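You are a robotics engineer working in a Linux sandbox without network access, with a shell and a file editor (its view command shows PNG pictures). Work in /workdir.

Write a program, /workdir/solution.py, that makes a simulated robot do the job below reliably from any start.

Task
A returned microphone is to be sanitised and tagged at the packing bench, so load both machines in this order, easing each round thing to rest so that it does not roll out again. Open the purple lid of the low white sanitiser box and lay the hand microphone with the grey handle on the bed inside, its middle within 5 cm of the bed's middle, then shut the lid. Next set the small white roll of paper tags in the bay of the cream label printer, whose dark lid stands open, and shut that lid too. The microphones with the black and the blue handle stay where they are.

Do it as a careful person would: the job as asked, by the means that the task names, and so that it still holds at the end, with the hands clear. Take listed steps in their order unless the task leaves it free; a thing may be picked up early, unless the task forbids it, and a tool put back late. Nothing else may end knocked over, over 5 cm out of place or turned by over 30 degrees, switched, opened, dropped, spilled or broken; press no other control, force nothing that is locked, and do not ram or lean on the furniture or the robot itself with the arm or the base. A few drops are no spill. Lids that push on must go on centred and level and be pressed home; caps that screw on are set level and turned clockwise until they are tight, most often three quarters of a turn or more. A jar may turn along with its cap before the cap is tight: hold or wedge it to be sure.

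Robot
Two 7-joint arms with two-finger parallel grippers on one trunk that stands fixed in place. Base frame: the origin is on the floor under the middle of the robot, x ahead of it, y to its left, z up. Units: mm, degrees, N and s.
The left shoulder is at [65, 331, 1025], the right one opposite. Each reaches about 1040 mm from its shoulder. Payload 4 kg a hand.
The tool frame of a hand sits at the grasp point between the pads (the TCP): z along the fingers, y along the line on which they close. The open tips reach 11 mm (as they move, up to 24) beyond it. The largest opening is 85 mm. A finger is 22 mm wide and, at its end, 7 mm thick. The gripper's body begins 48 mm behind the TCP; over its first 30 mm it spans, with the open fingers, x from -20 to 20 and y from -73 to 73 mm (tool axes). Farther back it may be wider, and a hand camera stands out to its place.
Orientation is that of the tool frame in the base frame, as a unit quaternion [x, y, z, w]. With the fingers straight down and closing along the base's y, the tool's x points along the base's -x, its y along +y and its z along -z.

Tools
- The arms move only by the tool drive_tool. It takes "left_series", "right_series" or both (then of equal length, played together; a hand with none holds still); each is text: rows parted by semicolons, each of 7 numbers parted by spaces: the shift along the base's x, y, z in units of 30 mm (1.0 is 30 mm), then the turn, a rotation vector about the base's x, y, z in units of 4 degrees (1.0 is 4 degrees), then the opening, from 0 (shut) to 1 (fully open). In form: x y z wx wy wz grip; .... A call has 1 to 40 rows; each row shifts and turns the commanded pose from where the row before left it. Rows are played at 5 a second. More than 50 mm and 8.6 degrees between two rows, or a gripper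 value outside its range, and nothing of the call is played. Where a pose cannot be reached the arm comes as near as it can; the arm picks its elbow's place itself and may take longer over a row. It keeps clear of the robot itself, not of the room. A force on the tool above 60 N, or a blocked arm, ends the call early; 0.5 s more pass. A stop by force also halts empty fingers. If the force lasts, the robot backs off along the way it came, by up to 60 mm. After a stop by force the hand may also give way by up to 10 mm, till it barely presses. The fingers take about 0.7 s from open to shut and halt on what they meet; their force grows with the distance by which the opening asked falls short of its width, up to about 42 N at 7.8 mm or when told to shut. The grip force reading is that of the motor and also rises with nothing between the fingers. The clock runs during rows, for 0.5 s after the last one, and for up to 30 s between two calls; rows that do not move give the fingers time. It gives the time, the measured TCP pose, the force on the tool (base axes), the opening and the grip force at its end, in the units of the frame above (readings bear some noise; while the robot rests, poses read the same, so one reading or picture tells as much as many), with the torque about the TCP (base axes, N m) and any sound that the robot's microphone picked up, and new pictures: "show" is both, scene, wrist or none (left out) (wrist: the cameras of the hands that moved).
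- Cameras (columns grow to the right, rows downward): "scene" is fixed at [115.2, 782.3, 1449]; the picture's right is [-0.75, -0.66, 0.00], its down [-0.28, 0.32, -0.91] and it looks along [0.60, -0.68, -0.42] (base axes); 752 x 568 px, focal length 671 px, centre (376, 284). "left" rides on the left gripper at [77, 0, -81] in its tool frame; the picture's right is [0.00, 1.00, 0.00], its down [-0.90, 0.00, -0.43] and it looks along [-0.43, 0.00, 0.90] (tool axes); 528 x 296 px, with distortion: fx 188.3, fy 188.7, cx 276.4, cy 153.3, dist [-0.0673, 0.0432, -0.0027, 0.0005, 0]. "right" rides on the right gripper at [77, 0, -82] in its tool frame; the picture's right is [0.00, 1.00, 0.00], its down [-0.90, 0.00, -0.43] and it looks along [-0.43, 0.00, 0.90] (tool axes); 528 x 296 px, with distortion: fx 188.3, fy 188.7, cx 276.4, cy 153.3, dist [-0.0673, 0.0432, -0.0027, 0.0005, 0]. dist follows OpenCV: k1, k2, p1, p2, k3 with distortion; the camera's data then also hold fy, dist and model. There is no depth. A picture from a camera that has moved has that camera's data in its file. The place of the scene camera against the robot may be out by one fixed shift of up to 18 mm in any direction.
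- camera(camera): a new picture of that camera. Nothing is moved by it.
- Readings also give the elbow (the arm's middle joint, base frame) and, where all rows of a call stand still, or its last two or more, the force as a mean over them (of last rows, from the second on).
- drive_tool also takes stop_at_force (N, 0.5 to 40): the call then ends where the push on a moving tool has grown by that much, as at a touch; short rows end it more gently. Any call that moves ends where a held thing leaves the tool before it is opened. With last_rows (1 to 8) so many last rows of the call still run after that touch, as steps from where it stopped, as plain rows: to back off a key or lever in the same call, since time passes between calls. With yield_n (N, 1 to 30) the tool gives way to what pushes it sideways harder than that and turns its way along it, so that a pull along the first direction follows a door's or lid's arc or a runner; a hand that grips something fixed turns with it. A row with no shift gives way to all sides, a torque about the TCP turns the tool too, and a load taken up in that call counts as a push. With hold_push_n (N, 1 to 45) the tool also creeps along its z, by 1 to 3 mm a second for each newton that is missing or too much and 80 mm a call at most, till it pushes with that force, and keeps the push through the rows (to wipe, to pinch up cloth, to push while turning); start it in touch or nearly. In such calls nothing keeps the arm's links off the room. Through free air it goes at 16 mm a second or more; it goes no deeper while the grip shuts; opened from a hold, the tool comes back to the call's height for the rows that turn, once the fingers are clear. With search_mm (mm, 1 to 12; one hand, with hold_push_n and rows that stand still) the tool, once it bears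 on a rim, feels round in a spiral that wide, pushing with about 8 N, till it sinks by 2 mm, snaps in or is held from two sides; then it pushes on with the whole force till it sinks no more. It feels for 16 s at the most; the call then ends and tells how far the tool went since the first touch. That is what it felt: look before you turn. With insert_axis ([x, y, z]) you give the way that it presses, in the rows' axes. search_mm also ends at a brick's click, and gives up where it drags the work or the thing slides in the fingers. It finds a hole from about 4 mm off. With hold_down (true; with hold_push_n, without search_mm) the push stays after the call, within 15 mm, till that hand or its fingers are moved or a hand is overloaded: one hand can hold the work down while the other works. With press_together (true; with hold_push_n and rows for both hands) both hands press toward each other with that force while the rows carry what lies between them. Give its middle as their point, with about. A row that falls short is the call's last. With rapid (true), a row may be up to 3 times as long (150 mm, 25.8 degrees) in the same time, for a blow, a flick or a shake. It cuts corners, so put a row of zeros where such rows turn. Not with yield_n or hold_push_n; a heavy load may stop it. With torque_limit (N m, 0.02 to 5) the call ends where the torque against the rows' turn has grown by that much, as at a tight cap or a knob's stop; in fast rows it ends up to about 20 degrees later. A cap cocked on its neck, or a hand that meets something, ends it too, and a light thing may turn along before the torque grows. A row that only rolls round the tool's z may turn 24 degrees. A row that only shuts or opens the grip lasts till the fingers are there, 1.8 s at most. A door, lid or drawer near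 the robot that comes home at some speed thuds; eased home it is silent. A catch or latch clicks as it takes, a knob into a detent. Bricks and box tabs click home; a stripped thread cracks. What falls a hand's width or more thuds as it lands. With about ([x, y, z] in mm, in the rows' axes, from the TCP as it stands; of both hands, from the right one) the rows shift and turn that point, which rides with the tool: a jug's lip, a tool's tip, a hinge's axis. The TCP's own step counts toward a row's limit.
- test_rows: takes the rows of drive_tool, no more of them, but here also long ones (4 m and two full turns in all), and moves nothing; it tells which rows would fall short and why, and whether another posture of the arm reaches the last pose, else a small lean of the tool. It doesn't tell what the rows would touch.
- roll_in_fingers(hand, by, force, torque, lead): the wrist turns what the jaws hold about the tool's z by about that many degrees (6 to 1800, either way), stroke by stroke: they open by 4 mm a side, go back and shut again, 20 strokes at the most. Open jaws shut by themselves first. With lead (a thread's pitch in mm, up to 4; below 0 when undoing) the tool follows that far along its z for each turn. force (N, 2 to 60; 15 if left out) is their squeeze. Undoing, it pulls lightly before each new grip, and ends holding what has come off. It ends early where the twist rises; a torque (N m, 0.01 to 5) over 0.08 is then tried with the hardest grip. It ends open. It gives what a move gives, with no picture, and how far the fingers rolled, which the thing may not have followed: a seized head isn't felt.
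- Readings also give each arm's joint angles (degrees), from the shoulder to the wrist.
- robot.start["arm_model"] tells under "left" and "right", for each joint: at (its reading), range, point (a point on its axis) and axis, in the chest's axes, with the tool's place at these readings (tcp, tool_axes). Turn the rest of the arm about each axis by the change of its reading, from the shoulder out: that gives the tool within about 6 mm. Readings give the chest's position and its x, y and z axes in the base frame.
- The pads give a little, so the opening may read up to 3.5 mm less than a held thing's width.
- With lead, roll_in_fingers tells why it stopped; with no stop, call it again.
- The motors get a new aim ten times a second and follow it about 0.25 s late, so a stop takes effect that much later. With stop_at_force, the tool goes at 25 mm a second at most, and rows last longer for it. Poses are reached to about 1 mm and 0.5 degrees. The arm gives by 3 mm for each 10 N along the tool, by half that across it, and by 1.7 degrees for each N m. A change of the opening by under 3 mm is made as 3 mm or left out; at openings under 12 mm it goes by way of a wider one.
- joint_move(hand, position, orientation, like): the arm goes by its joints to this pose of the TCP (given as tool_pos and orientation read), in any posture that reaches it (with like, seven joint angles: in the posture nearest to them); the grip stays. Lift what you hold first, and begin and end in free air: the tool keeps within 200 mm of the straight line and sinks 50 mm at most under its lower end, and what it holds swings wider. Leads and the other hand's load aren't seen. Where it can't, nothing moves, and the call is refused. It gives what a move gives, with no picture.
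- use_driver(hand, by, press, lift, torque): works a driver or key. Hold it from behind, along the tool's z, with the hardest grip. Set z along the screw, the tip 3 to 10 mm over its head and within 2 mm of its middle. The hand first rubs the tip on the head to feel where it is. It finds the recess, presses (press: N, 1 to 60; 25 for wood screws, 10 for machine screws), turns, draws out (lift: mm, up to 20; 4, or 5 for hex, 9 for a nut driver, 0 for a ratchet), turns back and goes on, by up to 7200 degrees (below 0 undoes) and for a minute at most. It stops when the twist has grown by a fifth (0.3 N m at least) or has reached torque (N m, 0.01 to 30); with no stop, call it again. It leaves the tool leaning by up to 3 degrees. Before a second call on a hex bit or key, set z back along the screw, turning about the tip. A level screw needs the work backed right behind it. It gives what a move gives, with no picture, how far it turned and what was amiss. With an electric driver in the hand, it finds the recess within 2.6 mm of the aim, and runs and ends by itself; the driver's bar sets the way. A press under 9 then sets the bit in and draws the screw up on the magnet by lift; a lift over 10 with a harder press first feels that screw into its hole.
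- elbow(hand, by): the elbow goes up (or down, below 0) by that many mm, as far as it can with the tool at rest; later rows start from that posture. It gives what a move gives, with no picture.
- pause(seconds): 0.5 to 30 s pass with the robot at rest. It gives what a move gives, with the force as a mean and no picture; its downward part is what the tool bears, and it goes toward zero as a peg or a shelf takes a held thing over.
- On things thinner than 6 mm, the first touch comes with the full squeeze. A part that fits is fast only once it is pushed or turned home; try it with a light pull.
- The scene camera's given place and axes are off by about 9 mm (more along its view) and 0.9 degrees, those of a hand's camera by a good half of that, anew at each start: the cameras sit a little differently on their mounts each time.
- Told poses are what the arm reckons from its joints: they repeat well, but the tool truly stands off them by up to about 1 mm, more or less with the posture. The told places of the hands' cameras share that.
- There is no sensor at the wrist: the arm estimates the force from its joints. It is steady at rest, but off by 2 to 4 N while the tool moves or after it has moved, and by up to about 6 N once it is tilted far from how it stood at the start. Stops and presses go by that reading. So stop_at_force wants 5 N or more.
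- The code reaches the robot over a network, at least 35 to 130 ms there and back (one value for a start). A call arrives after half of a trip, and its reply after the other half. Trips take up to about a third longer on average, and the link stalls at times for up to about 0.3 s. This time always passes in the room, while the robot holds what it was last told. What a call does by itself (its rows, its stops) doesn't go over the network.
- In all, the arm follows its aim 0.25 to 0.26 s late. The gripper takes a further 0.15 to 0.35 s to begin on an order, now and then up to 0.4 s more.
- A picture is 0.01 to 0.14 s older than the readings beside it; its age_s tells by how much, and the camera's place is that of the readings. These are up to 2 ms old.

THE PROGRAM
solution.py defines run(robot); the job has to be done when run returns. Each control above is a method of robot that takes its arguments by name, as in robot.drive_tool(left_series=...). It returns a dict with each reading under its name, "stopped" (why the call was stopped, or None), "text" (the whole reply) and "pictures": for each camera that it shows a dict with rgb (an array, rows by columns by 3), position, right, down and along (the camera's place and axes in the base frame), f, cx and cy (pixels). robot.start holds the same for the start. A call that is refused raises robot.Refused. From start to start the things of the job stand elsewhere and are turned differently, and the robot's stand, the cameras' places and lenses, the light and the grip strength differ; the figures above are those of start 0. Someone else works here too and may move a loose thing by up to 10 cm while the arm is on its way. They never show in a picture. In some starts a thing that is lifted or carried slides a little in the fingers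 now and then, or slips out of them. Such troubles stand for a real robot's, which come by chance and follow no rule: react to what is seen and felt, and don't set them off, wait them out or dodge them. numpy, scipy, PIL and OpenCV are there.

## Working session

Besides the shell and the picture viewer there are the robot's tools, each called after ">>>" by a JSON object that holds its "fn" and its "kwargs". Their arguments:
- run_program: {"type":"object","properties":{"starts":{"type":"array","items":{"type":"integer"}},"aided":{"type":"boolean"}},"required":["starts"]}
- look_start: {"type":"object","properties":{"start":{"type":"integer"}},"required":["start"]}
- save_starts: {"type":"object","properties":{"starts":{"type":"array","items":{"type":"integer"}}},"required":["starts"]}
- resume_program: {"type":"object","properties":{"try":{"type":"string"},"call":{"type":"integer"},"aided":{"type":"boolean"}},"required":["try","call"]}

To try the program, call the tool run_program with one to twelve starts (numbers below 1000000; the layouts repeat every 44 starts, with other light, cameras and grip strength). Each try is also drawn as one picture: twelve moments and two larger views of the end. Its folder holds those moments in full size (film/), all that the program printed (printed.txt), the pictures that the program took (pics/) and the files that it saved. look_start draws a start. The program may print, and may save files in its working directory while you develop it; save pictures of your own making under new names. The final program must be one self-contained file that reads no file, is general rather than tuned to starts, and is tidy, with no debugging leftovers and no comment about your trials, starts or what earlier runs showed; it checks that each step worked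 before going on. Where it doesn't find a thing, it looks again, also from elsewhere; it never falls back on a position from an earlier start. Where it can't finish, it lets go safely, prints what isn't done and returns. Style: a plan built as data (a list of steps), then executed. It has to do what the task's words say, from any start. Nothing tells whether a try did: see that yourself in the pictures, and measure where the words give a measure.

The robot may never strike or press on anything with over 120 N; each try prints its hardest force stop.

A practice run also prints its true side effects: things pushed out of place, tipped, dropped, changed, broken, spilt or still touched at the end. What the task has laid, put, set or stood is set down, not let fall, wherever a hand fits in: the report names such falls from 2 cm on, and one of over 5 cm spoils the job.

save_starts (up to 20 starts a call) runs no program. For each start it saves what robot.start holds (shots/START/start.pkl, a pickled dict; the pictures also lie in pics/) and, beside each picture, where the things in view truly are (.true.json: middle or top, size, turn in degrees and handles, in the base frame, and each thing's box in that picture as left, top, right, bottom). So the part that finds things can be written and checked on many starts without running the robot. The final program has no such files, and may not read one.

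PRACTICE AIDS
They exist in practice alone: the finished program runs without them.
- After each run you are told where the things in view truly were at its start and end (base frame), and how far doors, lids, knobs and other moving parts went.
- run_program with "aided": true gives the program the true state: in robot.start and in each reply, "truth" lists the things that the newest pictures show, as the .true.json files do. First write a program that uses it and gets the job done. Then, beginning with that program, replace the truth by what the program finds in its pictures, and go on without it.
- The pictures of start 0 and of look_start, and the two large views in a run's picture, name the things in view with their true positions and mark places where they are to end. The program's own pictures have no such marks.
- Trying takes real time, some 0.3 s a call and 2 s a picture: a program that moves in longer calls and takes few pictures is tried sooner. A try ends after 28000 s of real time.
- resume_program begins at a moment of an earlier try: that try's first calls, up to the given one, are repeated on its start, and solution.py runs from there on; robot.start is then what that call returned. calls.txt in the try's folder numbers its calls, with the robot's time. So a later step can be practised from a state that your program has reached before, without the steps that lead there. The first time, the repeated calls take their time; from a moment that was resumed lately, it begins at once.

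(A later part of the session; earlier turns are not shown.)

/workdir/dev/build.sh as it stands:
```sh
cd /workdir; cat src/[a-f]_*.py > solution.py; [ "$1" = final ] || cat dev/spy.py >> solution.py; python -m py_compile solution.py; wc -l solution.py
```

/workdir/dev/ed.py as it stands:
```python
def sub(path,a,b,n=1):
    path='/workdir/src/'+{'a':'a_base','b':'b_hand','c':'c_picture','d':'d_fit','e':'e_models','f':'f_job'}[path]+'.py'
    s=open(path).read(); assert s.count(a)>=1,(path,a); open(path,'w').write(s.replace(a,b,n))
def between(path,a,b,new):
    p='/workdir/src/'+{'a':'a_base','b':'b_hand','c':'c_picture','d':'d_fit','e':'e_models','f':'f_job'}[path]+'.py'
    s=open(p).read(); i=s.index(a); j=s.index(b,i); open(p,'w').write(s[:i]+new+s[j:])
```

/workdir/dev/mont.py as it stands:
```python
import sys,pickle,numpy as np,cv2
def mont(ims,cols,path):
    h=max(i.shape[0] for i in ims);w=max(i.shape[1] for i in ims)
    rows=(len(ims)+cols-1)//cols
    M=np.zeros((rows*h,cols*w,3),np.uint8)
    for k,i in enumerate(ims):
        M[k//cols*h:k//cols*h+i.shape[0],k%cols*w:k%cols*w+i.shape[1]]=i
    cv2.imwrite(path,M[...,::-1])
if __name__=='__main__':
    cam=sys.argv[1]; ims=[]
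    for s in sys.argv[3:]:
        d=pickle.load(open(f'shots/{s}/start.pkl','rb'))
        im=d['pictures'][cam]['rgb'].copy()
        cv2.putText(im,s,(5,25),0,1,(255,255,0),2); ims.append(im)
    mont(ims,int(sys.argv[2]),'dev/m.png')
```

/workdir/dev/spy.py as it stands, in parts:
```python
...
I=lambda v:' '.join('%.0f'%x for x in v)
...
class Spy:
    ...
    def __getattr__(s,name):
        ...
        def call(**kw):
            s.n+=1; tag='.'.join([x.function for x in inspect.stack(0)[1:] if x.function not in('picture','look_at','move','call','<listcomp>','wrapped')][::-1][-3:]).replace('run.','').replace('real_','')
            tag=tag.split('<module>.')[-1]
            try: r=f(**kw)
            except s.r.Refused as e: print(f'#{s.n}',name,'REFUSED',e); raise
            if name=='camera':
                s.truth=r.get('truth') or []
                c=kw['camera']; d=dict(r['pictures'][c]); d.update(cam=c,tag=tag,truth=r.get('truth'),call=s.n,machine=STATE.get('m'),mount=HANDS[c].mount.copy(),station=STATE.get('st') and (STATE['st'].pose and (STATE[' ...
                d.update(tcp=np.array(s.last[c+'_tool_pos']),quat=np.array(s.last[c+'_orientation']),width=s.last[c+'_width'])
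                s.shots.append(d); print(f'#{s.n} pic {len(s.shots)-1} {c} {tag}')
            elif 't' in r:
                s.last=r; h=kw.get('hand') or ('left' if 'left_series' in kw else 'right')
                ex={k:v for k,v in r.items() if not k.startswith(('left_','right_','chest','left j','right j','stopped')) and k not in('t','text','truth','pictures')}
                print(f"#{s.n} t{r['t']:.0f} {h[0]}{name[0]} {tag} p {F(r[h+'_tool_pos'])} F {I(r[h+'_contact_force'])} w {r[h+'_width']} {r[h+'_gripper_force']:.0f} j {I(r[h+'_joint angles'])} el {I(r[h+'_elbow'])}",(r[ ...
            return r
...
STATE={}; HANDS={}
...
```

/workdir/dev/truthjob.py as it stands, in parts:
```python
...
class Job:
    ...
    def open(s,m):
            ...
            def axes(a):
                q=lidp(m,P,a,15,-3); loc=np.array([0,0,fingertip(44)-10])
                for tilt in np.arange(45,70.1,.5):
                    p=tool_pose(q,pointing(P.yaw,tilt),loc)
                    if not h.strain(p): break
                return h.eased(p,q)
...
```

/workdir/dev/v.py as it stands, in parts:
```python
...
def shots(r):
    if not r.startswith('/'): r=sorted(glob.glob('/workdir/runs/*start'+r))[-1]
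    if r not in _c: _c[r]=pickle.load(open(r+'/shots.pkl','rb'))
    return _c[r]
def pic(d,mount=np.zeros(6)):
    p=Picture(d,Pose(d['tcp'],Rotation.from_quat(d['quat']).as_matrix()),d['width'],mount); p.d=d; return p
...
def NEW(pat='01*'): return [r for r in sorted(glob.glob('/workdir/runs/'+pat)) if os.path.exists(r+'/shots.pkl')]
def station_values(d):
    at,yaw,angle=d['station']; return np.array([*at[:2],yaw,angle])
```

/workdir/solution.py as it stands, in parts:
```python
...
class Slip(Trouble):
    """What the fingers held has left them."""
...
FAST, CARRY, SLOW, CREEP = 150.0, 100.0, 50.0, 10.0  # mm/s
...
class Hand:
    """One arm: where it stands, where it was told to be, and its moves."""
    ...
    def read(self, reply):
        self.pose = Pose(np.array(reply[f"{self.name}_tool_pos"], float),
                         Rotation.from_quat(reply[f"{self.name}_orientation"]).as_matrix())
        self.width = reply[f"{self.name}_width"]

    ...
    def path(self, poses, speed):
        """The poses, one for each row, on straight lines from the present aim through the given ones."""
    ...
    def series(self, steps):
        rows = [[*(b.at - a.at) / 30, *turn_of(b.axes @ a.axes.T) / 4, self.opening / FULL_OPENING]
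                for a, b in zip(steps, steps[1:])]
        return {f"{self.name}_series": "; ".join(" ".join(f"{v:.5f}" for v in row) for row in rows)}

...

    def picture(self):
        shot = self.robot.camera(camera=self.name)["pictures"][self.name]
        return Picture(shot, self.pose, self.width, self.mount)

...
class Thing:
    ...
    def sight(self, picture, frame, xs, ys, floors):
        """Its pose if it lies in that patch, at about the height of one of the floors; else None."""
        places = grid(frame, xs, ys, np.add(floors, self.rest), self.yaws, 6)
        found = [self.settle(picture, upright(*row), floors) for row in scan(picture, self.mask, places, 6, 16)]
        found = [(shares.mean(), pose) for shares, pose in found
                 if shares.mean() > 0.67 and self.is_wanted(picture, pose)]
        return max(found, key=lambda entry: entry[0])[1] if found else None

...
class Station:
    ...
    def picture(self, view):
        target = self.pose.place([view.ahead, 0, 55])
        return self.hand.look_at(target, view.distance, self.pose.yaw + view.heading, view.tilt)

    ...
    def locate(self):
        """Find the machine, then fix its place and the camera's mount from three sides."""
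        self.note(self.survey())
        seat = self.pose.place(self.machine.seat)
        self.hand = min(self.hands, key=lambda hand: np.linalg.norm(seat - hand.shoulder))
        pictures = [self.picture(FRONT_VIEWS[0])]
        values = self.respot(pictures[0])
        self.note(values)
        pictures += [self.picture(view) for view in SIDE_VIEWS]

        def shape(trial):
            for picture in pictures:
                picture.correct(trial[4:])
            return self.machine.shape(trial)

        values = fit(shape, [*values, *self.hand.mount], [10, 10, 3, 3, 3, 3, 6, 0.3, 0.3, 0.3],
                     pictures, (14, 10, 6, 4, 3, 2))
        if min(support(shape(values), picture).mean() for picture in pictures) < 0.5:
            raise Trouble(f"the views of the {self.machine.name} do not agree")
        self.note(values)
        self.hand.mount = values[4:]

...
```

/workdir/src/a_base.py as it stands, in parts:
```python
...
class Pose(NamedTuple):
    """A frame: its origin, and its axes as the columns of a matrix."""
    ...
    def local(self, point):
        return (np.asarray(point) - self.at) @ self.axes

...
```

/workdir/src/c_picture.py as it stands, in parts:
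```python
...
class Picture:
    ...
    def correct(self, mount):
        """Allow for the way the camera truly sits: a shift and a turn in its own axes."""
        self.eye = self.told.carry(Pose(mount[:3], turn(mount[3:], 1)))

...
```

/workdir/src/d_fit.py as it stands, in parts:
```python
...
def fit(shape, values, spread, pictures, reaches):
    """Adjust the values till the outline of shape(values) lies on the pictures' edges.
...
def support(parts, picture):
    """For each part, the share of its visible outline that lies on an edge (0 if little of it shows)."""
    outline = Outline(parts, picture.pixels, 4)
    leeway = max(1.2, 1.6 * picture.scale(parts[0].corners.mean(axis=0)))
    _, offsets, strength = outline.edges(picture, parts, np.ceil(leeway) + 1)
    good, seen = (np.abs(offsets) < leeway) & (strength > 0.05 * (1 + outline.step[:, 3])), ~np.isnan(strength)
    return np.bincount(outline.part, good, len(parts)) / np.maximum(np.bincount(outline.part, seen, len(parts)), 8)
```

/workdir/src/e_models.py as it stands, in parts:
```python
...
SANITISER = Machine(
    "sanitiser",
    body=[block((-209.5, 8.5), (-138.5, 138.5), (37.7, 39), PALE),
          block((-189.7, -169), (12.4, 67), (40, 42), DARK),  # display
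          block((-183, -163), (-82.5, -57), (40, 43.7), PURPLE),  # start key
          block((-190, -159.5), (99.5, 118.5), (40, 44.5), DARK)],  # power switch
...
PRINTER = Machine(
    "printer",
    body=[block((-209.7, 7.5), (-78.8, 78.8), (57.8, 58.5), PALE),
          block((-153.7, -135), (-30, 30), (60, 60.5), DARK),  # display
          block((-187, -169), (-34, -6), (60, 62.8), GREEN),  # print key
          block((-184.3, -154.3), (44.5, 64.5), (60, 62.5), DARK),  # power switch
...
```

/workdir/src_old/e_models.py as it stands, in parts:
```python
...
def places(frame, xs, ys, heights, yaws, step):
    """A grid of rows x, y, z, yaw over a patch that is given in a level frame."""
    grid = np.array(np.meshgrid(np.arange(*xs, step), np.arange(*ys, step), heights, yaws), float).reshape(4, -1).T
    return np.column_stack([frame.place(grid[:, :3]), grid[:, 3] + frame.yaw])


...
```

View /workdir/dev/m.png

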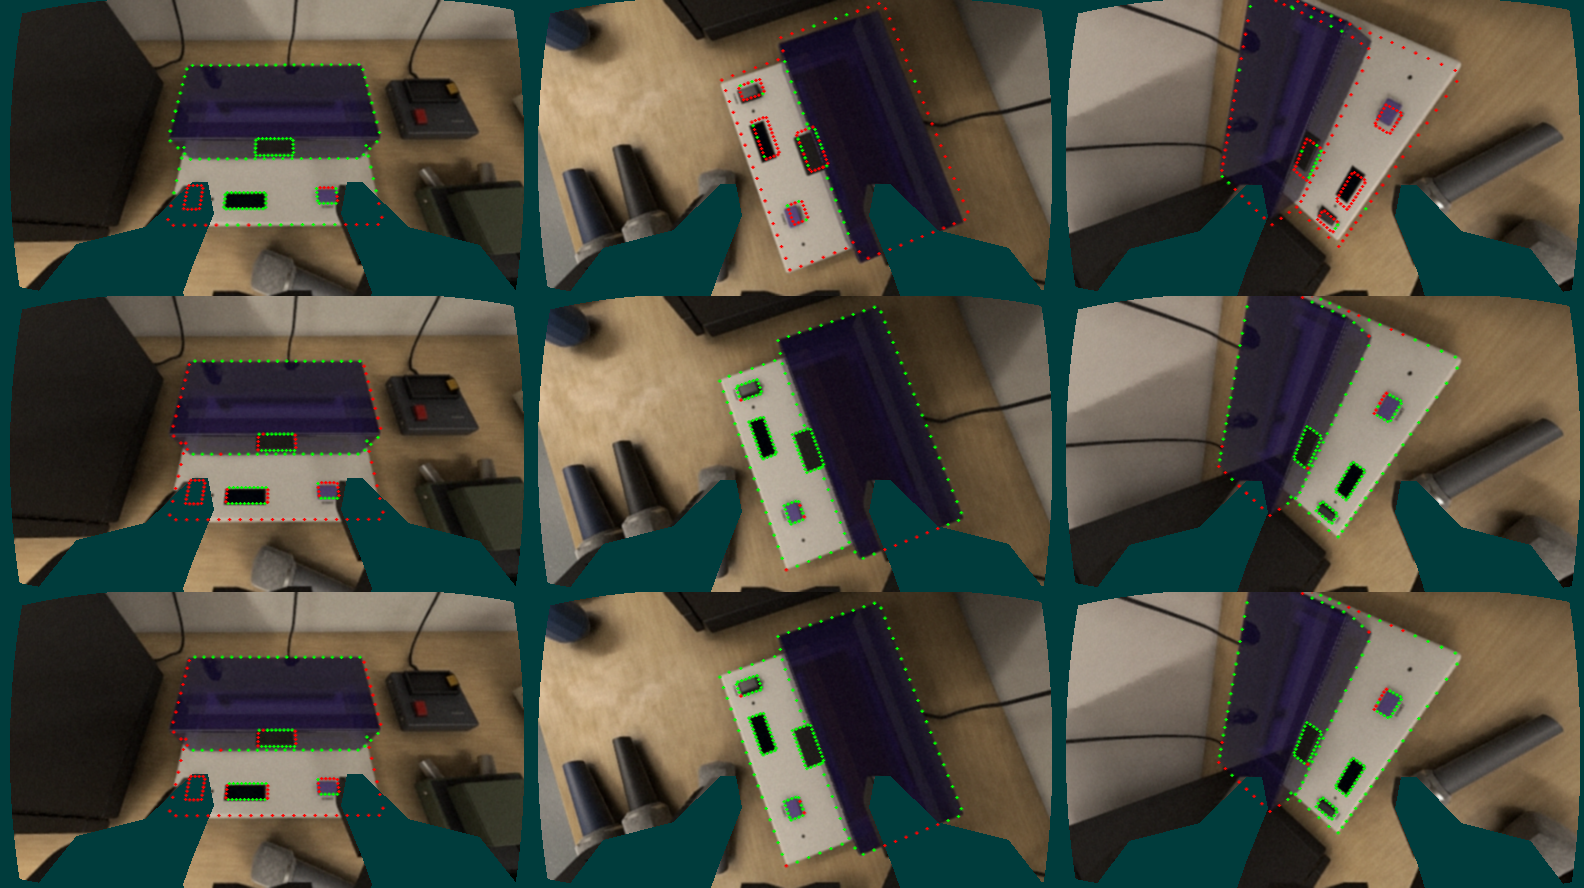

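```bash
cd /workdir/dev && cat > t23.py <<'E'
from v import *
from multiprocessing import Pool
def one(r):
    S=shots(r); out=[]; drift=[]
    for c in 'left','right':
        L=[Pose(d['tcp'],Rotation.from_quat(d['quat']).as_matrix()).local(d['position']) for d in S if d['cam']==c]
        L=np.array(L); drift+=list(np.linalg.norm(L-np.median(L,0),axis=1))
    for i,d in enumerate(S):
        if d['tag']=='locate' and S[i-1]['tag']!='locate':
            m=SANITISER if d['machine']=='sanitiser' else PRINTER
            P=[pic(S[k],d['mount']) for k in (i,i+1,i+2)]
            def shape(trial):
                for p in P: p.correct(trial[4:])
                return m.shape(trial)
            v0=[*station_values(S[i+1]),*d['mount']]
            v=fit(shape,v0,[10, 10, 3, 3, 3, 3, 6, 0.3, 0.3, 0.3],P,(14,10,6,4,3,2))
            out.append(' '.join('%.2f'%support(shape(v),p).mean() for p in P))
    return r.split('start')[-1],'drift med %.2f max %.2f'%(np.median(drift),max(drift)),out
with Pool(4) as p:
    for x in p.map(one,NEW('01[124]*')): print(*x)
E
python t23.py; nproc
```

```text
100 drift med 0.51 max 2.87 ['0.75 0.99 0.99', '0.94 0.98 0.97']
101 drift med 0.66 max 3.22 ['0.80 0.99 1.00', '0.94 0.99 0.98']
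90 drift med 0.49 max 1.97 ['0.75 0.98 0.98', '0.97 0.99 0.93']
92 drift med 0.52 max 1.54 ['0.74 0.99 0.94', '0.98 0.97 0.98']
94 drift med 0.56 max 2.09 ['0.77 0.99 0.99', '0.85 1.00 0.95']
95 drift med 0.54 max 2.32 ['0.82 0.98 0.99', '0.96 0.99 0.92']
96 drift med 0.75 max 1.48 ['0.72 0.98 0.96', '0.95 0.96 0.96']
97 drift med 0.57 max 2.62 ['0.81 0.97 0.99', '0.84 0.98 0.95']
98 drift med 0.74 max 2.85 ['0.82 0.97 0.99', '0.98 0.99 0.95']
99 drift med 0.52 max 1.90 ['0.81 0.98 0.97', '0.98 0.98 0.93']
102 drift med 0.56 max 1.66 ['0.76 0.98 1.00', '0.95 0.98 0.95']
103 drift med 0.52 max 1.37 ['0.82 0.98 0.99', '0.81 0.98 0.96']
104 drift med 0.60 max 1.30 ['0.79 0.97 0.98', '0.84 0.97 0.99']
105 drift med 0.67 max 1.41 ['0.77 0.98 0.95', '0.97 0.99 0.99']
106 drift med 0.60 max 2.51 ['0.83 0.96 0.98', '0.94 0.98 0.95']
107 drift med 0.55 max 2.47 ['0.82 0.98 0.97', '0.94 0.97 0.95']
108 drift med 0.57 max 1.38 ['0.76 1.00 0.95', '0.81 0.99 0.97']
109 drift med 0.56 max 2.27 ['0.81 0.99 0.99', '0.97 0.99 0.95']
110 drift med 0.44 max 2.74 ['0.81 0.97 0.99', '0.93 0.98 0.96']
111 drift med 0.55 max 1.76 ['0.78 0.98 0.96', '0.82 0.99 0.95']
112 drift med 0.48 max 2.31 ['0.74 0.98 0.98', '0.97 0.99 0.93']
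113 drift med 0.65 max 1.62 ['0.41 0.97 0.91', '0.68 1.00 0.93', '1.00 0.96 0.97']
114 drift med 0.59 max 1.40 ['0.82 0.98 0.98', '0.91 0.97 0.98']
115 drift med 0.54 max 2.07 ['0.86 0.96 0.99', '0.96 0.98 0.94']
116 drift med 0.56 max 2.25 ['0.76 0.98 0.97', '0.98 0.95 0.93']
117 drift med 0.61 max 2.05 ['0.79 0.94 0.92', '0.92 0.94 0.97']
118 drift med 0.55 max 1.94 ['0.78 0.99 0.98', '0.95 0.99 0.95']
119 drift med 0.45 max 1.96 ['0.80 1.00 0.99', '0.92 0.96 0.95']
120 drift med 0.67 max 1.63 ['0.78 0.99 0.95', '0.98 0.97 0.97']
121 drift med 0.50 max 1.37 ['0.83 0.96 0.99', '0.97 0.98 0.95']
2
```

```bash
cd /workdir && grep -n "load\|sight\|follow\|grip\|Could" runs/014_start115/log.txt | cut -c1-230 | sed 's/ j .*el [-0-9 ]*/ /' | sed -n 32,95p
```

```text
94:#70 t185 rd load.take p 442.9 -166.7 1018.4 F 1 1 -2 w 85.1 0 
95:#71 t186 rd load.take p 492.9 -166.1 968.2 F 1 1 -0 w 81.0 0 
96:#72 pic 22 right load.take.follow
97:   follow 0.04 0.11 0.14 moved 3.8 None true [([498.0, -120.0, 895.0], 32.0, 0)]
98:Could not set the tag roll in the bay: the tag roll is no longer where it was seen.
101:#75 t190 rd withdraw.let_go.grip p 492.8 -166.4 968.5 F 1 1 -1 w 85.1 0 
105:#79 t204 rd load.search p 515.7 -132.2 1129.0 F 1 0 -1 w 85.1 0 
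106:#80 pic 23 right load.search
107:   sight at 497.6 -118.5 895.0 yaw 1 tilt 0 ERR -0.3 1.5 0.0 yaw 0 true tilt 0 cpu 1.3 | 1.00(498 -118 895) 0.39(620 126 895) 0.36(653 101 957) 0.36(624 81 895)
108:   grip hold -4.9 -4.1 15.2 take lean 38 hd 40 cost 4.1 put lean 38 hd 10 cost 3.9 cpu 0.1
109:#81 t209 rd load.take p 407.6 -153.1 1018.7 F 1 2 -1 w 85.1 0 
110:#82 t210 rd load.take p 458.0 -153.1 968.0 F 0 1 -1 w 81.0 0 
111:#83 pic 24 right load.take.follow
112:   follow 1.00 1.00 1.00 moved 0.7 at 497.2 -119.0 895.0 yaw 1 tilt 0 ERR -0.8 1.0 -0.0 yaw 0 true tilt 0
113:#84 t214 rd load.take p 492.1 -123.8 909.5 F 2 1 -1 w 81.0 0 
114:#85 pic 25 right load.take.follow
115:   follow 1.00 1.00 1.00 moved 0.7 at 497.9 -119.3 895.0 yaw 1 tilt 0 ERR -0.1 0.7 -0.0 yaw 0 true tilt 0
116:#86 t216 rd load.take.grip p 492.5 -123.7 909.9 F 2 1 -1 w 61.4 42 
117:#87 t218 rd load.put p 492.9 -123.2 1004.4 F 1 2 -1 w 61.4 42 
118:#88 t223 rd load.put p 873.6 -130.6 1004.1 F 0 0 -1 w 49.2 0 stopped in row 21 (right hand): the held thing left the tool; the commanded 
119:Could not set the tag roll in the bay: it slipped out of the right hand.
122:#91 t226 rd withdraw.let_go.grip p 873.6 -130.5 1004.1 F 0 0 -1 w 59.2 0 
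126:#95 t239 rd load.search p 516.9 -131.2 1129.5 F 0 1 -0 w 85.1 0 
127:#96 pic 26 right load.search
128:   sight None true [([821.0, -129.0, 955.0], 4.0, 0)] cpu 1.3 | 0.40(624 81 895) 0.34(653 100 957) 0.30(614 98 957) 0.29(677 159 895)
129:#97 t244 rd load.search p 794.6 -128.2 1066.9 F 2 1 0 w 85.1 0 
130:#98 pic 27 right load.search
131:   sight at 821.2 -128.4 957.0 yaw 1 tilt 0 ERR 0.2 0.6 2.0 yaw 0 true tilt 0 cpu 1.3 | 1.00(821 -128 957) 0.37(919 83 957) 0.37(884 56 959) 0.33(801 -391 884)
132:   grip hold -6.3 -1.1 15.2 take lean 38 hd 10 cost 3.9 put lean 38 hd 10 cost 3.9 cpu 0.1
133:#99 t247 rd load.take p 720.4 -137.3 1082.1 F 1 1 -1 w 85.1 0 
134:#100 t250 rd load.take p 769.9 -137.6 1032.5 F 2 1 -0 w 81.0 0 
135:#101 pic 28 right load.take.follow
136:   follow 1.00 1.00 1.00 moved 1.1 at 820.2 -128.5 957.0 yaw 1 tilt 0 ERR -0.8 0.5 2.0 yaw 0 true tilt 0
137:#102 t253 rd load.take p 814.2 -129.1 972.2 F 0 1 -0 w 81.0 0 
138:#103 pic 29 right load.take.follow
139:   follow 0.75 1.00 1.00 moved 1.1 at 821.2 -129.0 957.0 yaw 1 tilt 0 ERR 0.2 0.0 2.0 yaw 0 true tilt 0
140:#104 t255 rd load.take.grip p 813.9 -129.4 972.8 F 0 1 0 w 61.4 42 
141:#105 t256 rd load.put p 814.0 -129.2 1006.3 F 2 1 -2 w 61.4 42 
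142:#106 t258 rd load.put p 893.2 -128.4 1005.5 F 1 0 -1 w 61.4 42 
143:#107 pic 30 right load.put
144:   follow 0.86 1.00 1.00 moved 3.6 at 900.1 -126.8 986.3 yaw 1 tilt 1 ERR 0.1 0.2 -1.7 yaw 0 true tilt 0
145:#108 t259 rd load.put p 892.9 -128.7 994.6 F 0 2 -1 w 61.4 42 
146:#109 t263 rd load.put p 892.6 -129.3 975.1 F 0 0 0 w 61.4 42 stopped in row 15 (right hand): the force on the tool changed by as much as 
147:#110 t264 rd put.let_go.grip p 892.7 -128.9 974.9 F 1 0 -0 w 71.8 0 
148:#111 t266 rd load.put.let_go p 862.0 -134.6 1013.0 F 2 1 0 w 71.8 0 
149:#112 t267 rd load.search p 794.7 -128.9 1065.5 F 2 0 -0 w 85.1 0 
150:#113 pic 31 right load.search
151:   sight at 898.9 -126.3 957.0 yaw 1 tilt 0 ERR -1.1 1.7 0.0 yaw 0 true tilt 0 cpu 1.3 | 0.97(899 -126 957) 0.41(918 -128 919) 0.33(800 -391 884) 0.30(918 83 957)
157:#118 t280 rd shut_lid.pull_lid.grip p 995.9 -129.5 1056.9 F 1 -2 1 w 44.0 20 
159:#120 t284 rd shut_lid.pull_lid.grip p 895.9 -125.2 1063.8 F 0 1 -1 w 62.5 0 
164:   sight None true [([900.0, -128.0, 957.0], 4.0, 0)] cpu 1.2 | 0.52(897 51 955) 0.38(891 -126 942) 0.29(913 -312 895) 0.28(771 -148 907)
172:   sight None true [([900.0, -128.0, 957.0], 4.0, 0)] cpu 1.3 | 0.37(894 51 957) 0.24(859 58 957) 0.24(834 -71 895) 0.20(712 -140 970)
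174:Both machines are loaded and shut.
```

```bash
cd /workdir && python - <<'E'
exec(open('dev/ed.py').read())
sub('b','''    def picture(self):
        shot =''','''    def picture(self):
        self.call(self.robot.pause, seconds=0.5)  # till the arm has come to rest
        shot =''')
sub('f','''if min(support(shape(values), picture).mean() for picture in pictures) < 0.5:''','''if np.mean([support(shape(values), picture) for picture in pictures]) < 0.65:''')
sub('e','''        found = [(shares.mean(), pose) for shares, pose in found
                 if shares.mean() > 0.67 and self.is_wanted(picture, pose)]
''','''        found = [(shares.mean() + 0.05 * np.isclose(pose.at[2], places[:, 2], atol=0.5).any(), pose)
                 for shares, pose in found if shares.mean() > 0.67 and self.is_wanted(picture, pose)]
''')
s=open('dev/spy.py').read()
s=s.replace("""            if name=='camera':""","""            if name=='pause' and not r['stopped'] and not r.get('heard'): s.last=r
            elif name=='camera':""")
open('dev/spy.py','w').write(s)
open('dev/inject.py','w').write('''

# ================= dev fault injection
_move=Hand.move
DONE=set()
def move(self,*poses,speed=FAST,**k):
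    st=STATE.get('st')
    if self.taken_at is not None and speed==CARRY and len(poses)==2 and st.machine.name not in DONE:
        DONE.add(st.machine.name)
        rng=np.random.default_rng(int(self.robot.start['pictures']['scene']['rgb'].sum())+len(DONE))
        x=rng.uniform(*ZONE[st.machine.name])
        steps=self.path(poses,speed)
        n=max(1,next((i for i,p in enumerate(steps) if st.pose.local(p.at)[0]>x),len(steps)-1))
        steps=steps[:n+1]
        for first in range(0,len(steps)-1,40): self.call(self.robot.drive_tool,**self.series(steps[first:first+41]))
        self.aim=steps[-1]; _move(self,Pose(self.aim.at+(x-st.pose.local(self.aim.at)[0])*st.pose.axes[:,0],self.aim.axes))
        self.taken_at=None; _move(self,self.aim,opening=self.width+15)
        raise Slip('INJECTED at %s'%I(st.pose.local(self.aim.at)))
    return _move(self,*poses,speed=speed,**k)
Hand.move=move
ZONE={'sanitiser':(-235,-90),'printer':(-250,-75)}
''')
E
cat dev/build.sh; sh dev/build.sh; cat dev/inject.py >> solution.py
```

```text
cd /workdir; cat src/[a-f]_*.py > solution.py; [ "$1" = final ] || cat dev/spy.py >> solution.py; python -m py_compile solution.py; wc -l solution.py
1042 solution.py
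```

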